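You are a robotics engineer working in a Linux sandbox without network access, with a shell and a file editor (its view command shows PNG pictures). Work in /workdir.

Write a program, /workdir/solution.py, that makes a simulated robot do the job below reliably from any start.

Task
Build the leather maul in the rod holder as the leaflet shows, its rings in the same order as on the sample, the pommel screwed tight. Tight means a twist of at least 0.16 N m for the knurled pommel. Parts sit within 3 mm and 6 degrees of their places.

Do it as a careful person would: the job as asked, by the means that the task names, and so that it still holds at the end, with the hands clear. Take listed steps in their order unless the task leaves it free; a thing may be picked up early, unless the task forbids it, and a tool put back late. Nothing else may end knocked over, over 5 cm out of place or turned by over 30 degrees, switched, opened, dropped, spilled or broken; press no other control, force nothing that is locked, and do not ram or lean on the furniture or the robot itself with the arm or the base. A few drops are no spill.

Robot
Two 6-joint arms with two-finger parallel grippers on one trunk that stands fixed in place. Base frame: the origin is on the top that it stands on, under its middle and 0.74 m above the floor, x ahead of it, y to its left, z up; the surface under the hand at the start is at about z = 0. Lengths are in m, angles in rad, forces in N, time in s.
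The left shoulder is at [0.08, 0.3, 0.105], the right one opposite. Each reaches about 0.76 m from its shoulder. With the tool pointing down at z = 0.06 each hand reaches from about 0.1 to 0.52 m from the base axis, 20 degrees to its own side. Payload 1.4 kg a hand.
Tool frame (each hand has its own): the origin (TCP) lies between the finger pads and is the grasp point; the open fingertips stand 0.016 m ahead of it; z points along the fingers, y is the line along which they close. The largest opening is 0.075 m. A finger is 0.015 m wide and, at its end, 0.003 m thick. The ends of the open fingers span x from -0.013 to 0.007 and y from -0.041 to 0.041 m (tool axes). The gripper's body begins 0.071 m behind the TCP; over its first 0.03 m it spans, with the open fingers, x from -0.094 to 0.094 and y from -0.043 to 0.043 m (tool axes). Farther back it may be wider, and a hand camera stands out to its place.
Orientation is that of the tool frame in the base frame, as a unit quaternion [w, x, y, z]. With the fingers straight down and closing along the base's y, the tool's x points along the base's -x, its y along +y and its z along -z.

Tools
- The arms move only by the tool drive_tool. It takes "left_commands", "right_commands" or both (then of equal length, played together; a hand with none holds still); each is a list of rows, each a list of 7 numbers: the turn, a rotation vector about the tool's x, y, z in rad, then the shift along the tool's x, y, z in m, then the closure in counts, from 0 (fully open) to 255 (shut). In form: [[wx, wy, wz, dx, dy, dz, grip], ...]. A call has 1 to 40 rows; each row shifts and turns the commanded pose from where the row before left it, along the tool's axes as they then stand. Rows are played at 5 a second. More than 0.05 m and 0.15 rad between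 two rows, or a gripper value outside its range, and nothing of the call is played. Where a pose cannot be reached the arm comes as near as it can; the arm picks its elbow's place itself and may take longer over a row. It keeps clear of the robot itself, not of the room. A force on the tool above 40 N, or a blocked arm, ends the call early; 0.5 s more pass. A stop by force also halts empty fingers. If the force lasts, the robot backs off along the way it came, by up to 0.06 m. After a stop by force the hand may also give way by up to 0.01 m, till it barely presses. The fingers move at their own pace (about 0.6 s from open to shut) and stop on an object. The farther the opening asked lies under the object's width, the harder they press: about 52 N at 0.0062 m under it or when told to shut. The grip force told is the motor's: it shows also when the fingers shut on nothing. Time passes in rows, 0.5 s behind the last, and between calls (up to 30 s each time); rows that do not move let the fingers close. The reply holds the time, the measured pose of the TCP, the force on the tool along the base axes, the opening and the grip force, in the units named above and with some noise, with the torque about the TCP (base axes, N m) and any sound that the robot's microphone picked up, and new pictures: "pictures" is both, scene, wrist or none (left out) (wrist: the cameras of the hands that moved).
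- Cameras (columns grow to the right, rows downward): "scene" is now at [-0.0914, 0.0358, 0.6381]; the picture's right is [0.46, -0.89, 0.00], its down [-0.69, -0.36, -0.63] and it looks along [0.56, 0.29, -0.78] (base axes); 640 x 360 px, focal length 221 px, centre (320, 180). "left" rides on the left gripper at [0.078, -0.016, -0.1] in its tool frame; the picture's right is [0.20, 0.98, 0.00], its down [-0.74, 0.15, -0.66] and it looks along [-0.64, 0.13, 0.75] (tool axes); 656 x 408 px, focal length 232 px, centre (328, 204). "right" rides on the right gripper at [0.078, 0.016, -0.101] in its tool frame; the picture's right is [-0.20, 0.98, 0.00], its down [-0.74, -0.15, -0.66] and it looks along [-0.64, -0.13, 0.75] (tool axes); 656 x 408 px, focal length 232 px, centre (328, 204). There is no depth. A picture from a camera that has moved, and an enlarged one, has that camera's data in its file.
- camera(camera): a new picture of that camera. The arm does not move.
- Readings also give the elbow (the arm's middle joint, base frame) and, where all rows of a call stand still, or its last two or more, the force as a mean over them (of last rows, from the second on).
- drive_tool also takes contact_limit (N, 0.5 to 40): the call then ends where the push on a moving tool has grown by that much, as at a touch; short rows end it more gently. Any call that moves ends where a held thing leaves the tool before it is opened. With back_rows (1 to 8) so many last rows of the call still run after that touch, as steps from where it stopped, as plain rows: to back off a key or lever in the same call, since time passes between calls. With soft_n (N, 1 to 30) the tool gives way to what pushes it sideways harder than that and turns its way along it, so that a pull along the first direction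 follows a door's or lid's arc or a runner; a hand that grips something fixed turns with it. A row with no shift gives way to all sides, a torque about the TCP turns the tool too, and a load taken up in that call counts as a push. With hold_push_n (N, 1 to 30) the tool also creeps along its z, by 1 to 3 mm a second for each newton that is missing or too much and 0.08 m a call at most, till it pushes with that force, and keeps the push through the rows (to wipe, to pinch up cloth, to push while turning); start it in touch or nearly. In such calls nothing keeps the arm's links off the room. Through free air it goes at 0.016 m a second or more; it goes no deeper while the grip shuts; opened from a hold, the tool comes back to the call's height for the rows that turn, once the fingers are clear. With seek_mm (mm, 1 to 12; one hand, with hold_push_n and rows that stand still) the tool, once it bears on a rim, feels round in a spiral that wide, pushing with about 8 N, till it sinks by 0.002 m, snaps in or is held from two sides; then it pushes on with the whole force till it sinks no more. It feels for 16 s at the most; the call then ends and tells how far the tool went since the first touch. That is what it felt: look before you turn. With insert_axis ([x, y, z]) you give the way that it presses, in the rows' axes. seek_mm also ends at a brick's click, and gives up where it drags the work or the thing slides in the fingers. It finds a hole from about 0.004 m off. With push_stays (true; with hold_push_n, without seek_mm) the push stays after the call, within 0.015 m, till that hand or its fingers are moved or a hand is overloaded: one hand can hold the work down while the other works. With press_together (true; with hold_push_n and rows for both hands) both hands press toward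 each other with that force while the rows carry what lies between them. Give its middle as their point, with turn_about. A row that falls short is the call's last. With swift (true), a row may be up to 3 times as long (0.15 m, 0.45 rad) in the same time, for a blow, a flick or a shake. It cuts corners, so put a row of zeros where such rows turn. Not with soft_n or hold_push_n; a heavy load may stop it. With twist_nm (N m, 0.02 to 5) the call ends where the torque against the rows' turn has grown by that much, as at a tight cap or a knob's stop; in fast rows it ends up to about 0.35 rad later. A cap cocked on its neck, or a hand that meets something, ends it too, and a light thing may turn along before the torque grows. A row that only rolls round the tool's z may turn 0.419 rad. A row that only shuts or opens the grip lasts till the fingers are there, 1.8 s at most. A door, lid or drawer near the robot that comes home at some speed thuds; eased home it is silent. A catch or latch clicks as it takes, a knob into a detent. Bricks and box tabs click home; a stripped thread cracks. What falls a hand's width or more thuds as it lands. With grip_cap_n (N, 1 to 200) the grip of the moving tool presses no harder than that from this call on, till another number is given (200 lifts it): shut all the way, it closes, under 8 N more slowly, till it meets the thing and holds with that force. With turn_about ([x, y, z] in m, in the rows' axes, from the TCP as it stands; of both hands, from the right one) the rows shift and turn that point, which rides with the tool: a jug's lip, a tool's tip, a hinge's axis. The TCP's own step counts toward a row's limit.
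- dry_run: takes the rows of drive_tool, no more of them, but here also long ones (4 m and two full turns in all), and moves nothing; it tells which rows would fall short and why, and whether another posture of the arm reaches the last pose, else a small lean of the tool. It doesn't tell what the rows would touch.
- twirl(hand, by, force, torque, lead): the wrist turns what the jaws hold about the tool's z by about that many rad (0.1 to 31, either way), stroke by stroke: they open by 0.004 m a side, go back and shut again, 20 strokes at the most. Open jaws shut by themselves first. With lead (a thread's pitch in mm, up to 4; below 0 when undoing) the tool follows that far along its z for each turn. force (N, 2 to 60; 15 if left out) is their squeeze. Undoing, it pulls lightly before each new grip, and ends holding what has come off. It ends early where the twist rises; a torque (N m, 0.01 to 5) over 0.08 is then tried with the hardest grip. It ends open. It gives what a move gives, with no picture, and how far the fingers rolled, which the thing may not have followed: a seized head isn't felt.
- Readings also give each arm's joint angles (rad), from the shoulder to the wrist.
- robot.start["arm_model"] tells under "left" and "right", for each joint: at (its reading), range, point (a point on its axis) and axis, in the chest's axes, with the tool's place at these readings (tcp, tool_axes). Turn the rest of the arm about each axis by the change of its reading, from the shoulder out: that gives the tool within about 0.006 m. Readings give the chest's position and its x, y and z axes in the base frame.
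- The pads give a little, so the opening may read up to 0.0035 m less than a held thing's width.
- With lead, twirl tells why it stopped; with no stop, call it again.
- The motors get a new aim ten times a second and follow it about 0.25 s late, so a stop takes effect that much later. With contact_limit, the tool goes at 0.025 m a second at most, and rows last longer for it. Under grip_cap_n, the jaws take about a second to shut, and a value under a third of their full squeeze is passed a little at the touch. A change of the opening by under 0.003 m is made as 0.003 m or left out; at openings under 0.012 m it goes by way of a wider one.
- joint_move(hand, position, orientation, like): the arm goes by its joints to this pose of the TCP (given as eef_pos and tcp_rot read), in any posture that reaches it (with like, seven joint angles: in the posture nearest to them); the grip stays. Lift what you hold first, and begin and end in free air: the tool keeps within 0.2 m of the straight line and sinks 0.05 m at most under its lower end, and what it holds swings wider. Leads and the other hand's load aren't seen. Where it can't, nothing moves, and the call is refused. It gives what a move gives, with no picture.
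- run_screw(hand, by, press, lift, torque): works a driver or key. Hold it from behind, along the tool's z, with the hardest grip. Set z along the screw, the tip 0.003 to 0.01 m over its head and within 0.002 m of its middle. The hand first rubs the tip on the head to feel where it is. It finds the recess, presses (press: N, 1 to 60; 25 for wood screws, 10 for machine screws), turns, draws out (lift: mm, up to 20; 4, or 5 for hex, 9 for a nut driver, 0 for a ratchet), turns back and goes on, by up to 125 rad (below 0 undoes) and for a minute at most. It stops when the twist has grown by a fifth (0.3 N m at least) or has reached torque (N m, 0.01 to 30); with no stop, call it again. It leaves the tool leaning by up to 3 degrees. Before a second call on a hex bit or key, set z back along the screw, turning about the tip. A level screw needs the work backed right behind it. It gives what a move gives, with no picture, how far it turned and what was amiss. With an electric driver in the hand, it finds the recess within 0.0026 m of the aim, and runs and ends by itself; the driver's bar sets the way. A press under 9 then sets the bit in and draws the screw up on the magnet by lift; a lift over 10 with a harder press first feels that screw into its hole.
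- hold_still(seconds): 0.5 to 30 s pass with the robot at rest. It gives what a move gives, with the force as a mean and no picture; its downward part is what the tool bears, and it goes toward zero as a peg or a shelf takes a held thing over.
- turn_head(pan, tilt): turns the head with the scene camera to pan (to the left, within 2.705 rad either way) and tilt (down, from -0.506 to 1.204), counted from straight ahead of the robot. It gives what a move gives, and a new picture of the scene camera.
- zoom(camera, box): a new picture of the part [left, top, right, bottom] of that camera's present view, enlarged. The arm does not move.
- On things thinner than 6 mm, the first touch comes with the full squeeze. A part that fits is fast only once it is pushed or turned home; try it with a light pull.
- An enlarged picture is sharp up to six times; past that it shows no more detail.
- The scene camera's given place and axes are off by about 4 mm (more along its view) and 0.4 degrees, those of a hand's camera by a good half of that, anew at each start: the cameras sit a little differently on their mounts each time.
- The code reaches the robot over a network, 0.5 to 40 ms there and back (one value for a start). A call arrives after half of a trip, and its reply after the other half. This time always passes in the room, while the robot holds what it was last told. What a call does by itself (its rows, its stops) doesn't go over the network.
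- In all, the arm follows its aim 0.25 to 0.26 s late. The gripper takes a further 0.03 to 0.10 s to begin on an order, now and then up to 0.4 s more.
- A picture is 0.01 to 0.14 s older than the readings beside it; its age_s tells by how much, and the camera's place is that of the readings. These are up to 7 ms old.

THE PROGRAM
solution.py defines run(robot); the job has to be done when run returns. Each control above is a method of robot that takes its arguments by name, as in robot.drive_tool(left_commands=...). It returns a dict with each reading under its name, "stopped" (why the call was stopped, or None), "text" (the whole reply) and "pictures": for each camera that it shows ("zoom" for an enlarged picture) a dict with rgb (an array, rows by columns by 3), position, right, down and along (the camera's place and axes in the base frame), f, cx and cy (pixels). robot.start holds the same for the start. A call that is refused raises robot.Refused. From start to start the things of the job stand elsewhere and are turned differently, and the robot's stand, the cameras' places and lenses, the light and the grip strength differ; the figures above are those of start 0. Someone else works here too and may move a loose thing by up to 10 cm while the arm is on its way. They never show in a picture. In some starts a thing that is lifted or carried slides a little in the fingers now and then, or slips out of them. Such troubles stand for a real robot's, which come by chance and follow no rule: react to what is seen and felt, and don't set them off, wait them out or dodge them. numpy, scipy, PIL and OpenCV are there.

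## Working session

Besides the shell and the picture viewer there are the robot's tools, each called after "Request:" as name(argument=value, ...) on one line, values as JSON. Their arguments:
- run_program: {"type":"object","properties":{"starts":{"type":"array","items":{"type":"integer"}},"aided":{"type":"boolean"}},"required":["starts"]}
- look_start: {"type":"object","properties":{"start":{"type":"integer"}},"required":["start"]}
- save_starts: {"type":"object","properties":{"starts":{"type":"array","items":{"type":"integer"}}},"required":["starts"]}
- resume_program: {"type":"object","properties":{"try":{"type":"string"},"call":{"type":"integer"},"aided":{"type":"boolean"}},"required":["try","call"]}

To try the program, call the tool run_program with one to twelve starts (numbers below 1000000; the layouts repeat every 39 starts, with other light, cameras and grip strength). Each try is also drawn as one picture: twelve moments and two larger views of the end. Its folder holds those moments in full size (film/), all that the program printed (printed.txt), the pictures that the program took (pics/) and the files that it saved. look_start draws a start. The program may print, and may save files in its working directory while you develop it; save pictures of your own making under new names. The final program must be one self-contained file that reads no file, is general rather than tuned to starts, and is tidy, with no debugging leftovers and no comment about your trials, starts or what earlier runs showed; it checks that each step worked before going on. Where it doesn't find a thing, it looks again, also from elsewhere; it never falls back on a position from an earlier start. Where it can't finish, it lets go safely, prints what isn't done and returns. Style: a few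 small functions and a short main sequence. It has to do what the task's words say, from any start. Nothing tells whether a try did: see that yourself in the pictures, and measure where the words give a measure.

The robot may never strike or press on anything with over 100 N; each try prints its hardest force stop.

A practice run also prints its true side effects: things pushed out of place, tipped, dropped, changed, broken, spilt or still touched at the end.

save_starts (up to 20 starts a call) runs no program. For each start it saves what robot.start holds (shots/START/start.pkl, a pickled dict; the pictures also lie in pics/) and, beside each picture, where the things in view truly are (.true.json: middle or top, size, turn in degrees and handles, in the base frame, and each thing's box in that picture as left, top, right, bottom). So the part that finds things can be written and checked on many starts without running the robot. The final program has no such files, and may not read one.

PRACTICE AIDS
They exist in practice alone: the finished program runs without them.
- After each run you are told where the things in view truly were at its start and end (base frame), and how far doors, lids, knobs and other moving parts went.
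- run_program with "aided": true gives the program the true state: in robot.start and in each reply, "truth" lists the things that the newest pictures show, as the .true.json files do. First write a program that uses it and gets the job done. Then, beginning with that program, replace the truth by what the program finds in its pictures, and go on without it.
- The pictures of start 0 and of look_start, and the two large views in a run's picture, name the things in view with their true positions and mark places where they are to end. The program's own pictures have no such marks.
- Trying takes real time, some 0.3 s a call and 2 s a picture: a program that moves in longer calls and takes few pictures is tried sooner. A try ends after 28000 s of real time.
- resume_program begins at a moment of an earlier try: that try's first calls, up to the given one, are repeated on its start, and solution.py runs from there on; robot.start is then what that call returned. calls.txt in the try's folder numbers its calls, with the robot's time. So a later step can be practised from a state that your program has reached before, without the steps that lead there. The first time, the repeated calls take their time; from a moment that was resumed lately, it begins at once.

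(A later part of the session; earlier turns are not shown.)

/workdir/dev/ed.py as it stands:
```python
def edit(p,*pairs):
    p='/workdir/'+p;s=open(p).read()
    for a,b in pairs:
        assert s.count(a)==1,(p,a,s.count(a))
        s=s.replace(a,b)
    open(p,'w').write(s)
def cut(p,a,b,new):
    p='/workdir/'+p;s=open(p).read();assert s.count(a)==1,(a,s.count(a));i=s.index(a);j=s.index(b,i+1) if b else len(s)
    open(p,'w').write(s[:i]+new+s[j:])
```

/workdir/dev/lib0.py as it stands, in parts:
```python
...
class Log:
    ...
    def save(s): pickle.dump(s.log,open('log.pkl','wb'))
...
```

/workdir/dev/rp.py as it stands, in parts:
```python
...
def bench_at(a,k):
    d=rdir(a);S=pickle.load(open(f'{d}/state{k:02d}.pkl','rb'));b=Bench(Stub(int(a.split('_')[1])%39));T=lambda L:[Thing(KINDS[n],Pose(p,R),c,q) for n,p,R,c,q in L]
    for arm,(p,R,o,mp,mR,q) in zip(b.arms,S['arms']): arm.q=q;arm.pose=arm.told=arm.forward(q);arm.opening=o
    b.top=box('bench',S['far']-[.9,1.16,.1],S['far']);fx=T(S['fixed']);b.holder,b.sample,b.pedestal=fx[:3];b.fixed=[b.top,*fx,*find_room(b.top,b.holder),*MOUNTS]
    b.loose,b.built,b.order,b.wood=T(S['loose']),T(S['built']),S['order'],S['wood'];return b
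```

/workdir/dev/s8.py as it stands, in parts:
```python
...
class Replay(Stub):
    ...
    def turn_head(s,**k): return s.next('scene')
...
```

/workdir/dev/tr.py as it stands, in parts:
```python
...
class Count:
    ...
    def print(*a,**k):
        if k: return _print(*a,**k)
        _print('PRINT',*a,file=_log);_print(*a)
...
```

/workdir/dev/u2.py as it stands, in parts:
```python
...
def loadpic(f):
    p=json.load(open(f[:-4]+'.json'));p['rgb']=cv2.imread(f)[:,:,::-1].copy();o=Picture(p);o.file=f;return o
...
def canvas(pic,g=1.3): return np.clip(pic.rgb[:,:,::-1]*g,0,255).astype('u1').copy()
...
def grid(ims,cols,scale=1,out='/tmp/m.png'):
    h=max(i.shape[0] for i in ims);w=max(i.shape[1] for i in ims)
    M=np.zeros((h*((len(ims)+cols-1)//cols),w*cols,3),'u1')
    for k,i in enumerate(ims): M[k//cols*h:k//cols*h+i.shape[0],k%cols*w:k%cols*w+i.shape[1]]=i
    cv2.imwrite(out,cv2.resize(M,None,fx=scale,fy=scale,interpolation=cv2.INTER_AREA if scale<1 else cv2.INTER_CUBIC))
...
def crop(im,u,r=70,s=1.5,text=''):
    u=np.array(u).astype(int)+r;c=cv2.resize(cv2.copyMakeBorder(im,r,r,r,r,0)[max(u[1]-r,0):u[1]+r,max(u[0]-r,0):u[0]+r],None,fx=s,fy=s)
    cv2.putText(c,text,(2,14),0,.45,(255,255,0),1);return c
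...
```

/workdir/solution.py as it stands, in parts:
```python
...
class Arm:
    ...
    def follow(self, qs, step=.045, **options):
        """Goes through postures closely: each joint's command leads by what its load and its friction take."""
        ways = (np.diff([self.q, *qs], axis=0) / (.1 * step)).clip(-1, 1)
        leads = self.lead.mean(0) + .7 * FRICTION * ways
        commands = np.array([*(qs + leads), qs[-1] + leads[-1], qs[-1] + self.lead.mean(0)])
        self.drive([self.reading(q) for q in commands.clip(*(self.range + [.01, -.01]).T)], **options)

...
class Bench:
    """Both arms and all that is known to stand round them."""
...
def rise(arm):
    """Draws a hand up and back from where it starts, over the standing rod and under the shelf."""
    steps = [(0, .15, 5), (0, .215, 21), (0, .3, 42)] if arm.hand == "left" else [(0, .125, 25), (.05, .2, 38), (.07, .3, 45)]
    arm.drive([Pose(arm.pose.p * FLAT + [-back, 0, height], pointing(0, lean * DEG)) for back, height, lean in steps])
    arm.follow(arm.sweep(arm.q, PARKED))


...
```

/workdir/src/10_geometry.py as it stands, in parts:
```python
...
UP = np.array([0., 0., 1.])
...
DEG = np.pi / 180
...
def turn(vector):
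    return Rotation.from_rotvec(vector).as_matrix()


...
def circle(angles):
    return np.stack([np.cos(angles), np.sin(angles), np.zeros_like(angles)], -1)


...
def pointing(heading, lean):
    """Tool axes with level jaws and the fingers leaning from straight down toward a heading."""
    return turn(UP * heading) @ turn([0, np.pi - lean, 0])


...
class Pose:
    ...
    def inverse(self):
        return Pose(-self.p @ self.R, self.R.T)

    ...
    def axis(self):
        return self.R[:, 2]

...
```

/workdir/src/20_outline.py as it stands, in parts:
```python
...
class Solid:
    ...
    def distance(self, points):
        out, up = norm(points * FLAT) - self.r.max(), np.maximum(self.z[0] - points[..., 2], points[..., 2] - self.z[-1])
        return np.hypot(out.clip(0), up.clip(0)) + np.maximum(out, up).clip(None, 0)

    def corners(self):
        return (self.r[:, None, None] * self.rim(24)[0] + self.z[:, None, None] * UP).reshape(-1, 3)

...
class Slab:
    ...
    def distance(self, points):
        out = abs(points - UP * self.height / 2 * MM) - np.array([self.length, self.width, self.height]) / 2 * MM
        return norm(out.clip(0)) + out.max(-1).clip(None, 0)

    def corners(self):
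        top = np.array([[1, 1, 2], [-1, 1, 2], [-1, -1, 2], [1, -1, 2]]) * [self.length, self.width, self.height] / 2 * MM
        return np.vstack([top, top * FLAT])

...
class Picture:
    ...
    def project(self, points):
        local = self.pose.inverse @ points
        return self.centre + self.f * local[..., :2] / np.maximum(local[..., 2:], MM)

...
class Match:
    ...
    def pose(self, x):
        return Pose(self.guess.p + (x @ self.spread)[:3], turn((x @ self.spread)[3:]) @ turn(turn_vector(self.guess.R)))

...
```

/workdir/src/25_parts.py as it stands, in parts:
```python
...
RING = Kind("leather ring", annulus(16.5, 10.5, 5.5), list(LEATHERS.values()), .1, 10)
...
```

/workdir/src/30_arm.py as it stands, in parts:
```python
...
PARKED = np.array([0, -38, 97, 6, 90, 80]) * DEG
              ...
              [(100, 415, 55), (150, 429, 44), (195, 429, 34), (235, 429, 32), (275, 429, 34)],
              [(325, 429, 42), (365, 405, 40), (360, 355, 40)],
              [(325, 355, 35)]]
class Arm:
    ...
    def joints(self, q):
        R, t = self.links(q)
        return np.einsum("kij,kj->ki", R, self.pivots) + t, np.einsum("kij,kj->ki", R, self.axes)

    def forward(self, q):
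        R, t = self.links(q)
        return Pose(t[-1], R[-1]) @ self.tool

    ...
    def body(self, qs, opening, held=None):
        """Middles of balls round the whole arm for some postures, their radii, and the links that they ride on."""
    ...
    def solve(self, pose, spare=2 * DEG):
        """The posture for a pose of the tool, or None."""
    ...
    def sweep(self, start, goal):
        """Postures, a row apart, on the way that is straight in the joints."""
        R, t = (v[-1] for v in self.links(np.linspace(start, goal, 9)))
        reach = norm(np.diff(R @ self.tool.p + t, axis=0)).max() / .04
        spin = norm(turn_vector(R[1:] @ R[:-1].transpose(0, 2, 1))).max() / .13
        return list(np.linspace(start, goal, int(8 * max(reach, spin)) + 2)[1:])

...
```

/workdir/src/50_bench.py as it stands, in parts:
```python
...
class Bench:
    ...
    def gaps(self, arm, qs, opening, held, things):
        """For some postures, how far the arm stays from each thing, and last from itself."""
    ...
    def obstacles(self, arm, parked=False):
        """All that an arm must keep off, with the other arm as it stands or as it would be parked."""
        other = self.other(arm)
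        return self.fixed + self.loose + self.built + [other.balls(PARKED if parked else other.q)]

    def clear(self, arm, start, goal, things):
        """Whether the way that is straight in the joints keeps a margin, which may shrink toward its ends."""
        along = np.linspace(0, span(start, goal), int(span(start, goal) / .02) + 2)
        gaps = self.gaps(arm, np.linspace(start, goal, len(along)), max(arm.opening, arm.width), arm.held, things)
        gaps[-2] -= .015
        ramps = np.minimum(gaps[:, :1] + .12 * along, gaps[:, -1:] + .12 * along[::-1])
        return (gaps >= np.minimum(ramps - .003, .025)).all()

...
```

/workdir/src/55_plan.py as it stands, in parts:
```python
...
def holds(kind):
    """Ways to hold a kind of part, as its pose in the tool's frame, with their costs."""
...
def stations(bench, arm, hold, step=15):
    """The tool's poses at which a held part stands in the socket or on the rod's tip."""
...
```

```bash
cd /workdir && ls runs/041_start217 runs/041_start217/film; grep -h "leant" runs/04*/log.txt | cut -c1-120 | sort | uniq -c | head; grep -n "#505" runs/041_start217/log.txt | cut -c1-400; python - <<'EOF'
from PIL import Image
import glob
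f=sorted(glob.glob('/workdir/runs/041_start217/pics/*scene.png'))
print(f)
ims=[Image.open(f[1]).convert('RGB').resize((960,540)),Image.open(sorted(glob.glob('/workdir/runs/041_start217/film/*'))[4]).convert('RGB')]
M=Image.new('RGB',(960,540+ims[1].size[1]));M.paste(ims[0],(0,0));M.paste(ims[1],(0,540));M.save('/tmp/m.png')
EOF
```

```text
runs/041_start217:
calls.txt
film
film.png
fits.pkl
log.txt
pics
printed.txt
solution.py
state00.pkl
state01.pkl
state02.pkl
state03.pkl
state04.pkl
state05.pkl
state06.pkl
state07.pkl
state08.pkl
state09.pkl
state10.pkl
state11.pkl
state12.pkl
state13.pkl
state14.pkl
state15.pkl
state16.pkl
state17.pkl
state18.pkl
state19.pkl

runs/041_start217/film:
00_0s.png
01_62s.png
02_110s.png
03_154s.png
04_239s.png
05_372s.png
06_568s.png
07_719s.png
08_866s.png
09_967s.png
10_1195s.png
11_1409s.png
      1   NOTE #505 drive_tool ['the right forearm leant on something, up to 9 N', 'stopped in row 12 (right hand): the force on
      1   NOTE #507 drive_tool ['the right forearm leant on something, up to 12 N', 'stopped in row 4 (right hand): the arm was 
      1   NOTE #508 joint_move ['the right forearm leant on something, up to 5 N']
      1   NOTE #539 drive_tool ['the right forearm leant on something, up to 23 N', 'stopped in row 10 (right hand): the arm was
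664:  NOTE #505 drive_tool ['the right forearm leant on something, up to 9 N', 'stopped in row 12 (right hand): the force on the tool passed its limit at 40 N (the readings are from after the stop); the commanded pose is now the measured one']
['/workdir/runs/041_start217/pics/000_scene.png', '/workdir/runs/041_start217/pics/007_scene.png', '/workdir/runs/041_start217/pics/532_scene.png', '/workdir/runs/041_start217/pics/566_scene.png', '/workdir/runs/041_start217/pics/634_scene.png', '/workdir/runs/041_start217/pics/841_scene.png']
```

View /tmp/m.png

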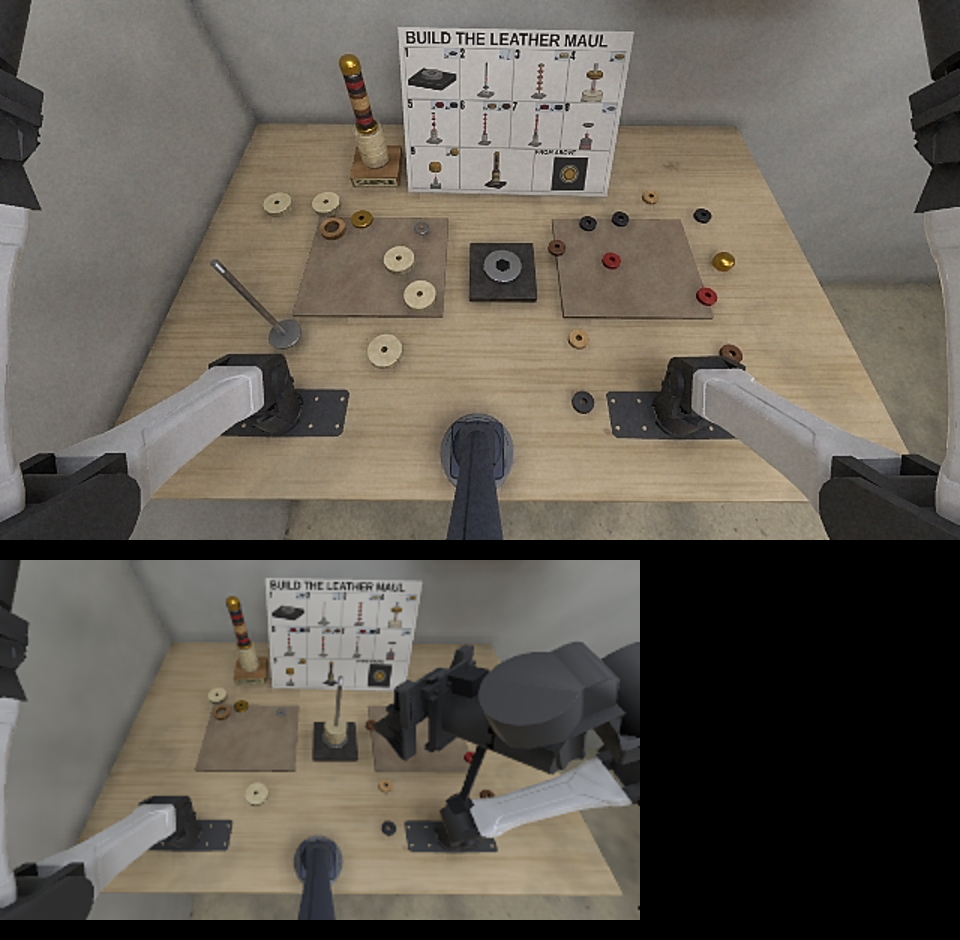

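```bash
cd /workdir/dev && cat > /tmp/t6.py <<'EOF'
import sys;sys.path.insert(0,'/workdir/dev')
from rp import *
b=bench_at('41_217',12);a=b.arms[1];print(b.holder.pose.p,b.top.corners.max(0))
a.offsets=np.array([.2,.1,.2,1.9,.8,-2.8])*DEG
H=[h for c,h in holds(RING) if abs(h.pose.p[0]-.00347)<1e-5][0]
for hd in(0,30):
  a.q=a.solve(Pose(np.array([.3065,-.569,.055]),turn(UP*hd*DEG))@H.pose.inverse);a.held=H;a.opening=0;a.width=.032
  S=stations(b,a,H);print([(round(c,2),round(np.arctan2(p.axis[1],p.axis[0])/DEG)) for c,p in S])
  g=a.solve(S[0][1]+UP*.04);things=b.obstacles(a);print(a.q/DEG,g/DEG,b.clear(a,a.q,g,things))
  for k,q in enumerate(a.sweep(a.q,g)[6:14]):
    P,r,l=a.body(q,.03);print(k+7,(q/DEG).round(),a.forward(q).p*1e3,'elbow',a.joints(q)[0][2]*1e3,'wrist',a.joints(q)[0][3]*1e3,(b.gaps(a,q,.03,H,things)[[-9,-8,-7,-2,-1],0]*1e3).round())
EOF
python /tmp/t6.py; grep -A3 -B1 -E "^(505|539) " ../runs/041_start217/calls.txt
```

```text
[ 0.3  -0.04  0.  ] [0.74 0.54 0.  ]
[(np.float64(0.55), 45), (np.float64(0.62), 60), (np.float64(0.69), 30), (np.float64(0.91), 75)]
[-58.7    5.24 115.25  33.63  55.97 -48.54] [47.06  0.76 66.79 70.27 90.66  4.53] False
7 [-15.   3.  95.  49.  70. -27.] [ 430.97 -364.43  164.46] elbow [  94.96 -309.36  368.47] wrist [ 337.83 -374.2   389.35] [284. 290. 293. 422. 151.]
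8 [ -9.   3.  92.  51.  72. -24.] [ 435.49 -327.71  178.66] elbow [  94.56 -305.34  368.54] wrist [ 341.54 -343.26  403.04] [263. 266. 267. 415. 151.]
9 [ -3.   3.  90.  53.  74. -20.] [ 435.75 -290.64  192.93] elbow [  93.71 -301.53  368.6 ] wrist [ 341.1  -312.35  416.63] [238. 241. 241. 409. 151.]
10 [  4.   3.  87.  55.  76. -17.] [ 431.74 -253.77  207.21] elbow [  92.46 -297.95  368.66] wrist [ 336.6  -282.1   430.07] [214. 215. 215. 401. 151.]
11 [ 10.   2.  84.  57.  78. -14.] [ 423.51 -217.68  221.47] elbow [  90.84 -294.67  368.72] wrist [ 328.18 -253.09  443.33] [188. 190. 190. 370. 151.]
12 [ 16.   2.  81.  59.  80. -11.] [ 411.21 -182.91  235.67] elbow [  88.91 -291.71  368.77] wrist [ 316.11 -225.88  456.36] [166. 167. 165. 338. 143.]
13 [22.  2. 78. 62. 82. -8.] [ 395.07 -150.01  249.77] elbow [  86.7  -289.1   368.81] wrist [ 300.71 -200.98  469.12] [151. 149. 144. 305. 135.]
14 [28.  2. 75. 64. 85. -5.] [ 375.39 -119.44  263.74] elbow [  84.29 -286.86  368.85] wrist [ 282.4  -178.85  481.58] [143. 139. 132. 271. 127.]
[(np.float64(0.55), 45), (np.float64(0.62), 60), (np.float64(0.69), 30), (np.float64(0.91), 75)]
[-60.63  19.83  95.76  62.57  49.2  -87.76] [47.06  0.76 66.79 70.27 90.66  4.53] False
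7 [-16.  12.  84.  66.  66. -50.] [ 421.66 -370.41  158.06] elbow [ 132.4  -320.9   363.11] wrist [ 372.62 -390.16  396.62] [281. 287. 290. 429. 151.]
8 [-10.  11.  82.  66.  69. -44.] [ 426.33 -334.61  172.  ] elbow [ 129.26 -311.94  364.15] wrist [ 373.73 -353.94  409.93] [264. 267. 268. 417. 151.]
9 [ -4.  10.  80.  67.  71. -39.] [ 427.13 -298.25  186.17] elbow [ 125.07 -303.93  365.08] wrist [ 370.12 -318.55  423.04] [240. 242. 242. 407. 151.]
10 [  3.   9.  79.  67.  74. -33.] [ 423.98 -261.82  200.51] elbow [ 120.   -297.    365.91] wrist [ 362.02 -284.66  435.9 ] [214. 218. 218. 399. 144.]
11 [  9.   7.  77.  68.  76. -28.] [ 416.86 -225.82  215.02] elbow [ 114.24 -291.23  366.64] wrist [ 349.72 -252.86  448.5 ] [188. 191. 191. 374. 134.]
12 [ 15.   6.  75.  68.  78. -23.] [ 405.84 -190.73  229.65] elbow [ 107.98 -286.69  367.28] wrist [ 333.63 -223.74  460.79] [165. 166. 164. 340. 125.]
13 [ 22.   5.  74.  68.  81. -17.] [ 391.03 -157.07  244.4 ] elbow [ 101.44 -283.41  367.81] wrist [ 314.22 -197.77  472.76] [148. 146. 142. 307. 118.]
14 [ 28.   4.  72.  69.  83. -12.] [ 372.64 -125.32  259.25] elbow [  94.81 -281.39  368.24] wrist [ 292.04 -175.38  484.37] [140. 135. 129. 272. 113.]
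504 620.9 s drive_tool
505 624.0 s drive_tool
506 624.8 s joint_move
507 626.0 s drive_tool
508 626.8 s joint_move
--
538 671.4 s drive_tool
539 674.2 s drive_tool
540 674.9 s joint_move
541 677.7 s drive_tool
542 682.4 s drive_tool
```

```bash
cd /workdir && cat src/*.py > solution.py && cat >> solution.py <<'EOF'

def run(robot):
    b=Bench(robot)
    for a in b.arms: rise(a)
    a=b.arms[1];a.follow(a.sweep(a.q,np.array([-60,10,110,40,90,0])*DEG))
    for pan,tilt in((-.5,.3),(-1.3,.4),(-2.3,.5),(1.3,.4)): robot.turn_head(pan=pan,tilt=tilt)
EOF
```

```text
(no output)
```

Request:
run_program(starts=[217])

```text
start 217: the program ran to its end; ended at 26 s after 9 calls; force stops 0; side effects: none; picture: runs/042_start217/film.png
truly, at the start (base frame, m): rod holder middle [0.31, -0.043, 0.016], turned -90.0 degrees; maul rod middle [0.182, 0.321, 0.114], turned -56.0 degrees; rawhide disc middle [0.472, 0.414, 0.008], turned -62.0 degrees; rawhide disc middle [0.155, 0.152, 0.008], turned 58.0 degrees; rawhide disc middle [0.254, 0.102, 0.017], turned -90.0 degrees; rawhide disc middle [0.474, 0.315, 0.008], turned -170.0 degrees; rawhide disc middle [0.329, 0.147, 0.017], turned -90.0 degrees; brass collar middle [0.43, 0.234, 0.014], turned -124.0 degrees; leather ring middle [0.422, -0.216, 0.014], turned 157.0 degrees; leather ring middle [0.258, -0.402, 0.014], turned 101.0 degrees; leather ring middle [0.452, -0.456, 0.005], turned 140.0 degrees; leather ring middle [0.362, -0.148, 0.014], turned -42.0 degrees; leather ring middle [0.18, -0.168, 0.005], turned 88.0 degrees; leather ring middle [0.501, -0.361, 0.005], turned 77.0 degrees; leather ring middle [0.076, -0.162, 0.005], turned 144.0 degrees; leather ring middle [0.333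, -0.247, 0.014], turned -15.0 degrees
truly, at the end (base frame, m): rod holder middle [0.31, -0.043, 0.016], turned -90.0 degrees; maul rod middle [0.182, 0.321, 0.114], turned -56.0 degrees; rawhide disc middle [0.472, 0.414, 0.008], turned -62.0 degrees; rawhide disc middle [0.474, 0.315, 0.008], turned -170.0 degrees; rawhide disc middle [0.329, 0.147, 0.017], turned -90.0 degrees; brass collar middle [0.43, 0.234, 0.014], turned -124.0 degrees; steel washer middle [0.404, 0.112, 0.021], turned -90.0 degrees
```

```bash
cd /workdir/dev && cat > /tmp/t6.py <<'EOF'
import sys;sys.path.insert(0,'/workdir/dev')
from rp import *
b=bench_at('41_217',12);ims=[]
sh=[t for t in b.fixed if t.kind.name=='shelf'][0];lo,hi=sh.corners.min(0),sh.corners.max(0);print(lo,hi)
for f in sorted(glob.glob('/workdir/runs/042_start217/pics/*scene.png'))[1:]:
    p=loadpic(f);im=canvas(p)
    for a,c in(((lo[0],hi[1],lo[2]),(lo[0],-.7,lo[2])),((lo[0],hi[1],lo[2]),(.75,hi[1],lo[2]))):
        for t in np.linspace(0,1,30):
            P=np.array(a)*(1-t)+np.array(c)*t
            if (p.pose.inverse@P)[2]>.05: cv2.circle(im,tuple(int(v) for v in p.project(P)),1,(0,0,255),-1)
    ims.append(im)
grid(ims,2,1.1)
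EOF
python /tmp/t6.py
```

```text
[ 0.47 -2.    0.39] [ 2.   -0.26  1.  ]
```

View /tmp/m.png

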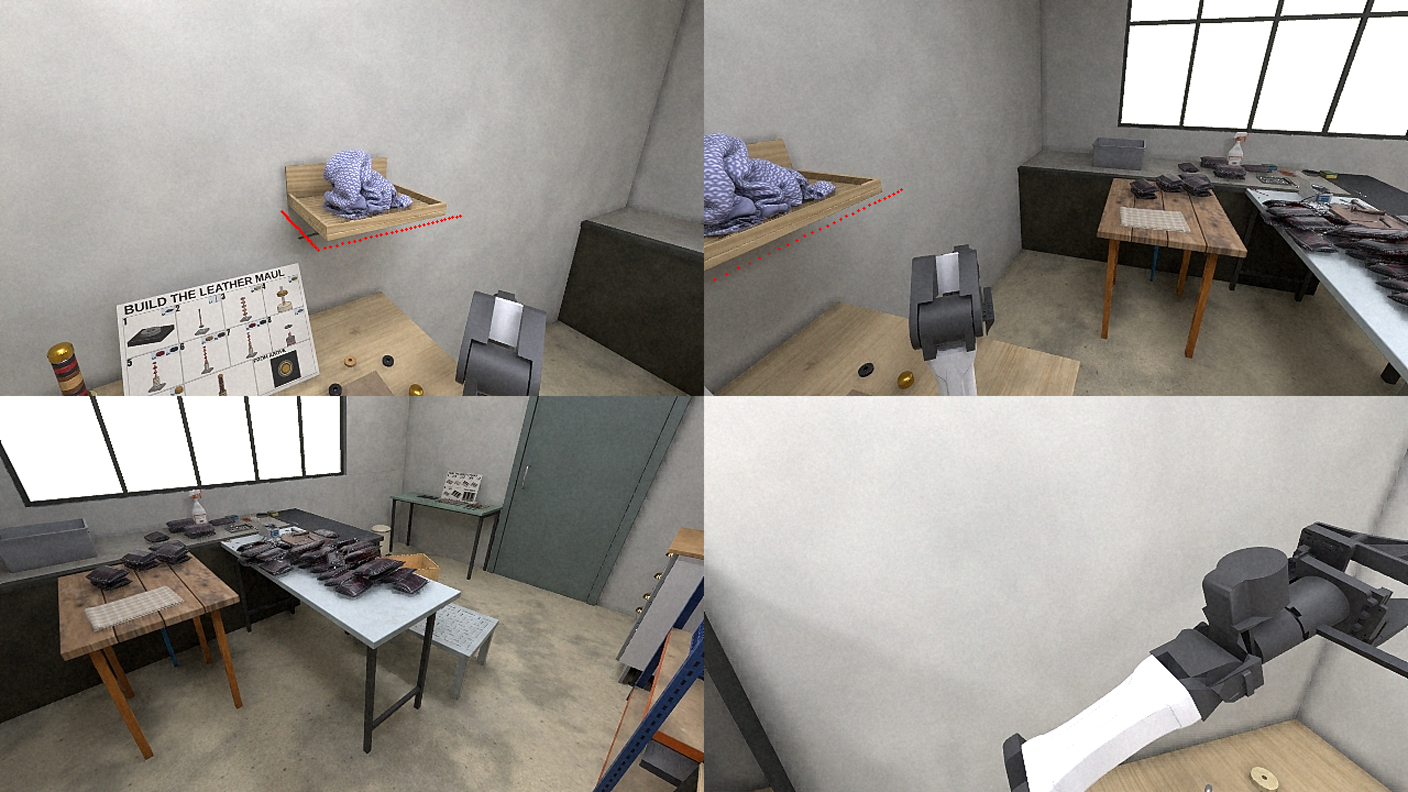

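```bash
cd /workdir && cat > solution.py <<'EOF'
def run(robot):
    s=robot.start
    print(s['text'][:1500])
    for pan,tilt in((-.5,.4),(-1.5,.8),(-2.4,.9)): robot.turn_head(pan=pan,tilt=tilt)
EOF
```

```text
(no output)
```

Request:
resume_program(try="041_start217", call=539)

```text
start 217: the program ran to its end; ended at 679 s after 3 calls; force stops 1, the hardest at 40 N; side effects: ml ring4 is still touched; picture: runs/043_start217/film.png
truly, at the start (base frame, m): rod holder middle [0.31, -0.043, 0.016], turned -90.0 degrees; maul rod middle [0.182, 0.321, 0.114], turned -56.0 degrees; rawhide disc middle [0.472, 0.414, 0.008], turned -62.0 degrees; rawhide disc middle [0.155, 0.152, 0.008], turned 58.0 degrees; rawhide disc middle [0.254, 0.102, 0.017], turned -90.0 degrees; rawhide disc middle [0.474, 0.315, 0.008], turned -170.0 degrees; rawhide disc middle [0.329, 0.147, 0.017], turned -90.0 degrees; brass collar middle [0.43, 0.234, 0.014], turned -124.0 degrees; leather ring middle [0.422, -0.216, 0.014], turned 157.0 degrees; leather ring middle [0.258, -0.402, 0.014], turned 101.0 degrees; leather ring middle [0.452, -0.456, 0.005], turned 140.0 degrees; leather ring middle [0.362, -0.148, 0.014], turned -42.0 degrees; leather ring middle [0.18, -0.168, 0.005], turned 88.0 degrees; leather ring middle [0.501, -0.361, 0.005], turned 77.0 degrees; leather ring middle [0.076, -0.162, 0.005], turned 144.0 degrees; leather ring middle [0.333, -0.247, 0.014], turned -15.0 degrees
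truly, at the end (base frame, m): rod holder middle [0.31, -0.043, 0.016], turned -90.0 degrees; maul rod middle [0.31, -0.043, 0.135], turned -150.0 degrees; rawhide disc middle [0.31, -0.042, 0.077], turned -139.0 degrees; rawhide disc middle [0.31, -0.042, 0.093], turned 9.0 degrees; rawhide disc middle [0.31, -0.043, 0.045], turned -128.0 degrees; rawhide disc middle [0.309, -0.043, 0.109], turned 131.0 degrees; rawhide disc middle [0.31, -0.043, 0.061], turned -103.0 degrees; brass collar middle [0.31, -0.043, 0.121], turned -126.0 degrees; leather ring middle [0.31, -0.043, 0.152], turned 178.0 degrees; leather ring middle [0.31, -0.043, 0.162], turned -81.0 degrees; leather ring middle [0.401, -0.333, 0.205], turned 13.0 degrees; leather ring middle [0.31, -0.042, 0.173], turned 61.0 degrees; leather ring middle [0.31, -0.043, 0.141], turned -1.0 degrees; leather ring middle [0.31, -0.043, 0.131], turned -130.0 degrees; steel washer middle [0.404, 0.112, 0.021], turned -90.0 degrees; maul parts board middle [0.33, -0.277, 0.005], turned -90.0 degrees
time: 674.2
left_eef_pos: [0.3166, 0.2581, 0.5835]
left_tcp_rot: [0.651, -0.344, 0.412, -0.537]
left_ft_force: [-1.5, -0.9, 0.5]
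left_torque: [0.0, -0.01, 0.03]
left_gripper_width: 0.0684
left_finger_force: 0.1
left_joint angles: [-0.002, -0.672, 0.0, 1.703, 0.101, 1.576, 1.384]
left_elbow: [-0.084, 0.3002, 0.3118]
right_eef_pos: [0.3974, -0.3375, 0.2195]
right_tcp_rot: [0.245, -0.358, 0.897, 0.09]
right_ft_force: [-1.9, 2.1, -1.2]
right_torque: [-0.02, 0.03, -0.1]
right_gripper_width: 0.0314
right_finger_force: 16.3
right_joint angles: [-0.218, 0.113, 0.0, 1.34, 1.361, 1.148, -0.906]
right_elbow: [0.1089, -0.3111, 0.3672]
right joints allow a turn about the tool's z of: [3.142, -1.047]
the right forearm leant on something, up to 23 N
chest position: [0.0, -0.0, 0.1049]
chest axes: [[1.0, 0.0, 0.0], [0.0, 1.0, 0.0], [0.0, 0.0, 1.0]]
head pan, tilt: [0.002, 1.0]
stops so far: 3, the hardest at 40 N
stopped in row 10 (right hand): the arm was blocked; the commanded pose is now the measured one
```

```bash
cd /workdir/dev && cat > /tmp/t6.py <<'EOF'
import sys;sys.path.insert(0,'/workdir/dev')
from rp import *
b=bench_at('41_217',12);ims=[];a=b.arms[1]
q=np.array([-0.218, 0.113, 1.34, 1.361, 1.148, -0.906])
sh=[t for t in b.fixed if t.kind.name=='shelf'][0];lo,hi=sh.corners.min(0),sh.corners.max(0)
P,r,l=a.body(q,.03);d=sh.distance(P[0])-r
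print(a.forward(q).p,[(k,(P[0][l==k][d[l==k].argmin()]*1e3).round(),round(d[l==k].min()*1e3)) for k in range(6)])
for f in sorted(glob.glob('/workdir/runs/043_start217/pics/*scene.png'))[-3:-1]:
    p=loadpic(f);im=canvas(p)
    for c,rr in zip(P[0][l<5],r[l<5]):
        z=(p.pose.inverse@c)[2]
        if z>.1: cv2.circle(im,tuple(int(v) for v in p.project(c)),int(rr*p.f/z),(0,255,0),1)
    ims.append(im)
grid(ims,1,1.8)
EOF
python /tmp/t6.py
```

```text
[ 0.4  -0.34  0.22] [(0, array([  78., -304.,  100.]), 440), (1, array([ 109., -311.,  367.]), 304), (2, array([ 291., -351.,  450.]), 141), (3, array([ 395., -374.,  397.]), 29), (4, array([ 362., -367.,  386.]), 65), (5, array([ 432., -337.,  331.]), 43)]
```

View /tmp/m.png

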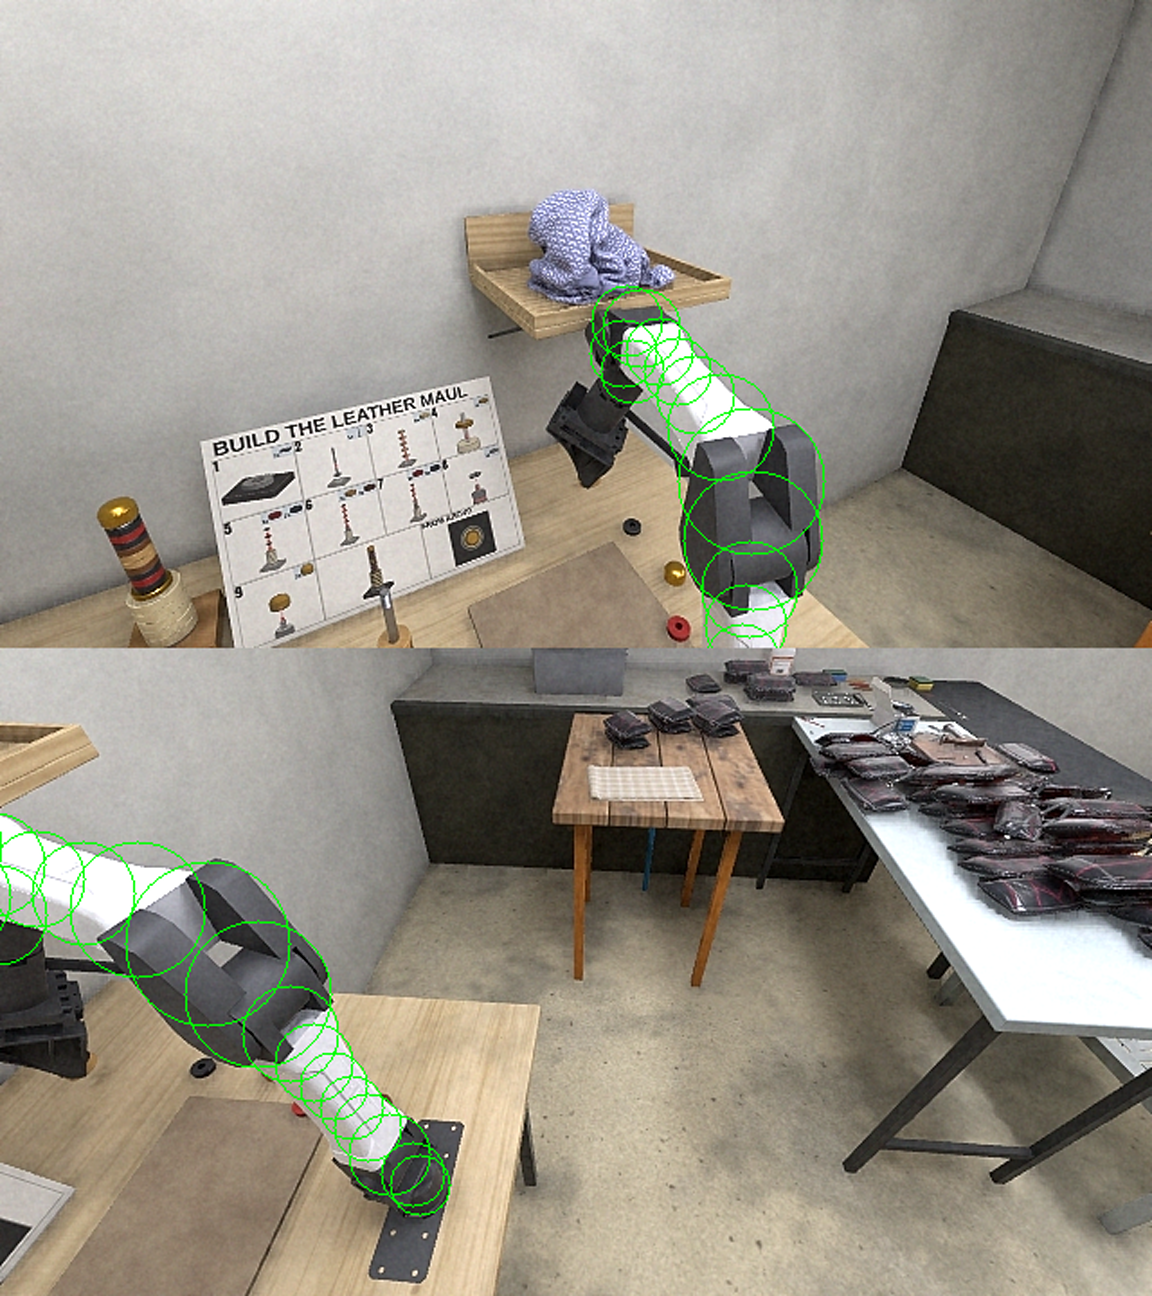

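```bash
cd /workdir && cat src/*.py > solution.py && cat >> solution.py <<'EOF'

def run(robot):
    b=Bench(robot)
    for a in b.arms: rise(a)
    a=b.arms[1];a.follow(a.sweep(a.q,np.array([0,-25,95,78,90,0])*DEG));print(a.q.tolist())
    robot.turn_head(pan=-.5,tilt=.4)
    l=b.arms[0]
    for p,h,lean in(((.30,.05,.45),-70,115),((.36,.05,.36),-85,125)):
        q=l.solve(Pose(np.array(p),pointing(h*DEG,lean*DEG)))
        if q is None: print('no');continue
        l.follow(l.sweep(l.q,q));robot.camera(camera='left')
    l.follow(l.sweep(l.q,PARKED))
EOF
cd dev; python - <<'EOF'
from rp import *
l=bench_at('41_217',0).arms[0]
for p in((.3,.05,.45),(.36,.05,.36),(.3,0,.5),(.25,0,.45)):
  print(p,[(h,lean) for h in(-50,-70,-85) for lean in (90,105,120) if l.solve(Pose(np.array(p),pointing(h*DEG,lean*DEG))) is not None])
EOF
```

```text
(0.3, 0.05, 0.45) [(-50, 90), (-50, 105), (-50, 120), (-70, 90), (-70, 105), (-70, 120), (-85, 90), (-85, 105), (-85, 120)]
(0.36, 0.05, 0.36) [(-50, 90), (-50, 105), (-50, 120), (-70, 90), (-70, 105), (-70, 120), (-85, 90), (-85, 105)]
(0.3, 0, 0.5) [(-50, 90), (-50, 105), (-50, 120), (-70, 90), (-70, 105), (-70, 120), (-85, 90), (-85, 105), (-85, 120)]
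(0.25, 0, 0.45) [(-50, 90), (-50, 105), (-50, 120), (-70, 90), (-70, 105), (-70, 120), (-85, 90), (-85, 105), (-85, 120)]
```

```bash
cd /workdir && sed -i 's/(((.30,.05,.45),-70,115),((.36,.05,.36),-85,125))/(((.28,.05,.45),-65,65),((.38,.05,.40),-80,70))/' solution.py && tail -8 solution.py
```

```text
    a=b.arms[1];a.follow(a.sweep(a.q,np.array([0,-25,95,78,90,0])*DEG));print(a.q.tolist())
    robot.turn_head(pan=-.5,tilt=.4)
    l=b.arms[0]
    for p,h,lean in(((.28,.05,.45),-65,65),((.38,.05,.40),-80,70)):
        q=l.solve(Pose(np.array(p),pointing(h*DEG,lean*DEG)))
        if q is None: print('no');continue
        l.follow(l.sweep(l.q,q));robot.camera(camera='left')
    l.follow(l.sweep(l.q,PARKED))
```

Request:
run_program(starts=[217])

```text
start 217: the program ran to its end; ended at 30 s after 11 calls; force stops 0; side effects: none; picture: runs/044_start217/film.png
truly, at the start (base frame, m): rod holder middle [0.31, -0.043, 0.016], turned -90.0 degrees; maul rod middle [0.182, 0.321, 0.114], turned -56.0 degrees; rawhide disc middle [0.472, 0.414, 0.008], turned -62.0 degrees; rawhide disc middle [0.155, 0.152, 0.008], turned 58.0 degrees; rawhide disc middle [0.254, 0.102, 0.017], turned -90.0 degrees; rawhide disc middle [0.474, 0.315, 0.008], turned -170.0 degrees; rawhide disc middle [0.329, 0.147, 0.017], turned -90.0 degrees; brass collar middle [0.43, 0.234, 0.014], turned -124.0 degrees; leather ring middle [0.422, -0.216, 0.014], turned 157.0 degrees; leather ring middle [0.258, -0.402, 0.014], turned 101.0 degrees; leather ring middle [0.452, -0.456, 0.005], turned 140.0 degrees; leather ring middle [0.362, -0.148, 0.014], turned -42.0 degrees; leather ring middle [0.18, -0.168, 0.005], turned 88.0 degrees; leather ring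 middle [0.501, -0.361, 0.005], turned 77.0 degrees; leather ring middle [0.076, -0.162, 0.005], turned 144.0 degrees; leather ring middle [0.333, -0.247, 0.014], turned -15.0 degrees
truly, at the end (base frame, m): rod holder middle [0.31, -0.043, 0.016], turned -90.0 degrees; leather ring middle [0.422, -0.216, 0.014], turned 157.0 degrees; leather ring middle [0.258, -0.402, 0.014], turned 101.0 degrees; leather ring middle [0.452, -0.456, 0.005], turned 140.0 degrees; leather ring middle [0.362, -0.148, 0.014], turned -42.0 degrees; leather ring middle [0.501, -0.361, 0.005], turned 77.0 degrees; leather ring middle [0.333, -0.247, 0.014], turned -15.0 degrees; leather ring middle [0.434, -0.282, 0.014], turned -112.0 degrees; knurled pommel middle [0.335, -0.458, 0.013], turned 176.0 degrees; maul parts board middle [0.33, -0.277, 0.005], turned -90.0 degrees; maul leaflet middle [0.605, -0.061, 0.133], turned -91.0 degrees
[0.003, -0.417, 1.655, 1.363, 1.58, 0.014]
```

```bash
cd /workdir/dev && cat > /tmp/t6.py <<'EOF'
import sys;sys.path.insert(0,'/workdir/dev')
from rp import *
b=bench_at('41_217',12);ims=[];a=b.arms[1]
q=np.array([0.003, -0.417, 1.655, 1.363, 1.58, 0.014]);P,r,l=a.body(q,.075)
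D='/workdir/runs/044_start217/pics/'
for f in sorted(glob.glob(D+'*left.png'))[-2:]+sorted(glob.glob(D+'*scene.png'))[-1:]:
    p=loadpic(f);im=canvas(p);print(f[-14:],p.pose.p)
    for c,rr in zip(P[0][r>.03],r[r>.03]):
        z=(p.pose.inverse@c)[2]
        if z>.1: cv2.circle(im,tuple(int(v) for v in p.project(c)),int(rr*p.f/z),(0,255,0),1)
    for t in np.linspace(0,1,30):
        for X in([.475,-.263-.4*t,.39],[.475+.3*t,-.263,.39]): cv2.circle(im,tuple(int(v) for v in p.project(np.array(X))),1,(0,0,255),-1)
    ims.append(im)
grid(ims,2,1.2)
EOF
python /tmp/t6.py
```

```text
s/010_left.png [0.21 0.15 0.42]
s/013_left.png [0.35 0.17 0.36]
/008_scene.png [-0.08 -0.04  0.68]
```

View /tmp/m.png

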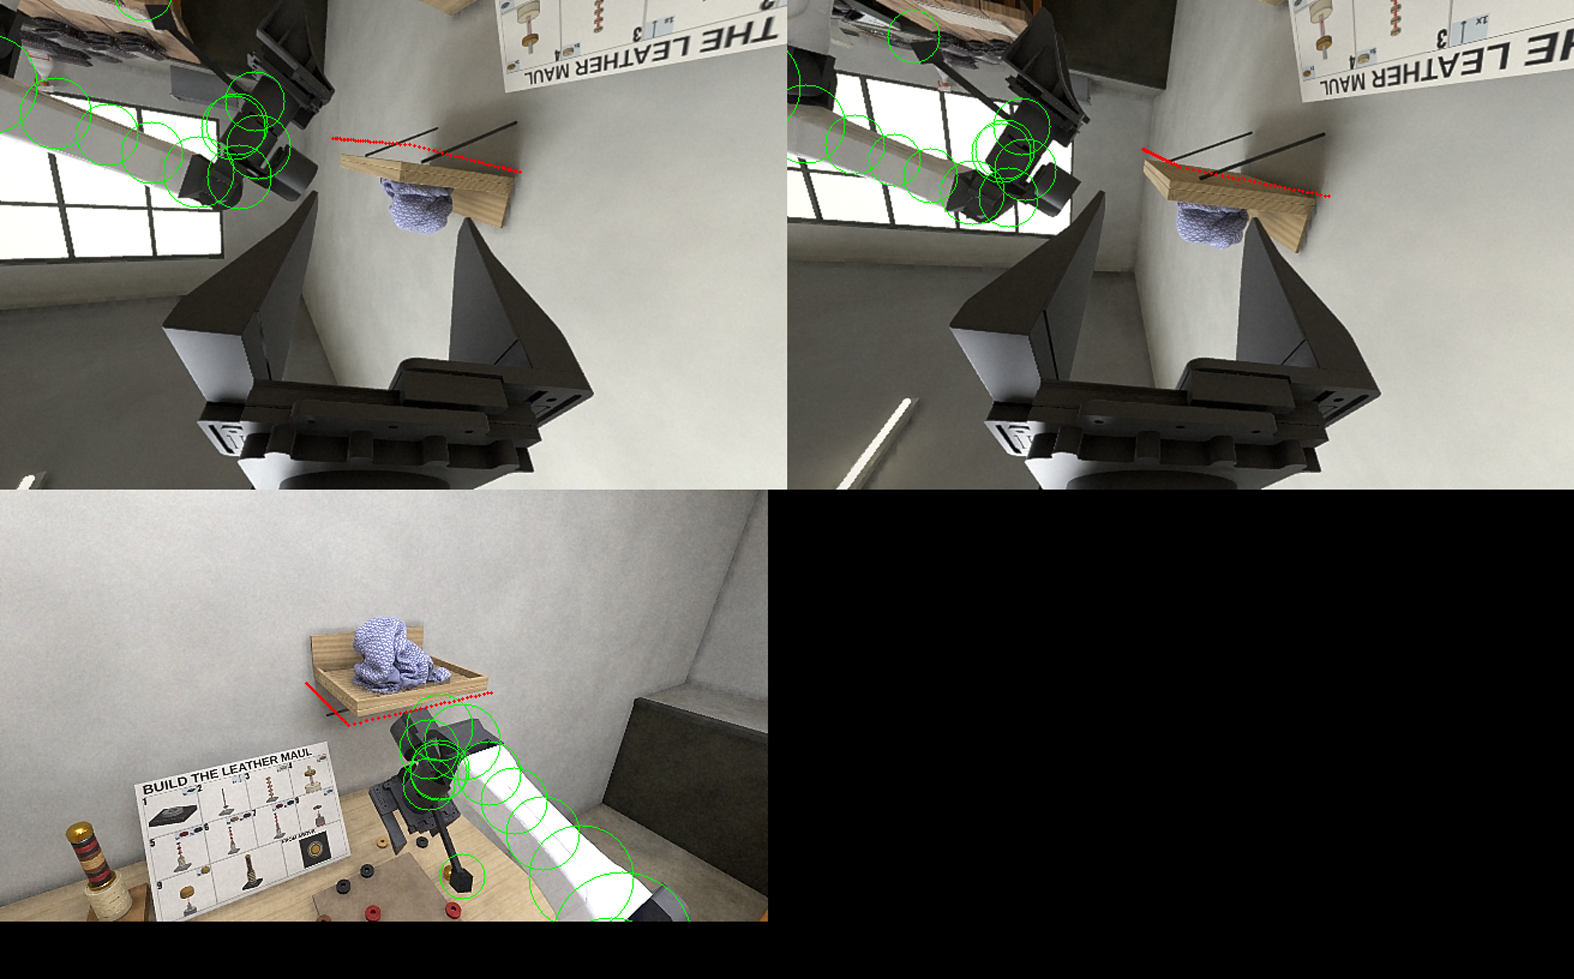

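```bash
cd /workdir/dev && python - <<'EOF'
from ed import *
edit('src/30_arm.py',('(365, 405, 40), (360, 355, 40)],','(365, 405, 40), (360, 355, 40), (403, 355, 36)],'))
EOF
cat > /tmp/t6.py <<'EOF'
import sys;sys.path.insert(0,'/workdir/dev')
from rp import *
b=bench_at('41_217',12);ims=[];a=b.arms[1]
q=np.array([0.003, -0.417, 1.655, 1.363, 1.58, 0.014]);P,r,l=a.body(q,.075);print(a.pivots)
D='/workdir/runs/044_start217/pics/'
for f in sorted(glob.glob(D+'*left.png'))[-2:]+sorted(glob.glob(D+'*scene.png'))[-1:]:
    p=loadpic(f);im=cv2.resize(canvas(p,1.8),None,fx=3,fy=3,interpolation=cv2.INTER_CUBIC)
    for c,rr in zip(P[0][r>.02],r[r>.02]):
        z=(p.pose.inverse@c)[2]
        if z>.1: cv2.circle(im,tuple(int(3*v) for v in p.project(c)),int(3*rr*p.f/z),(0,255,0),1)
    ims.append(crop(im,3*p.project(P[0][l==4][0]),230,1))
grid(ims,3,1)
EOF
python /tmp/t6.py
```

```text
[[ 0.06 -0.3   0.06]
 [ 0.08 -0.3   0.1 ]
 [ 0.08 -0.3   0.37]
 [ 0.33 -0.3   0.43]
 [ 0.36 -0.3   0.35]
 [ 0.33 -0.3   0.32]]
```

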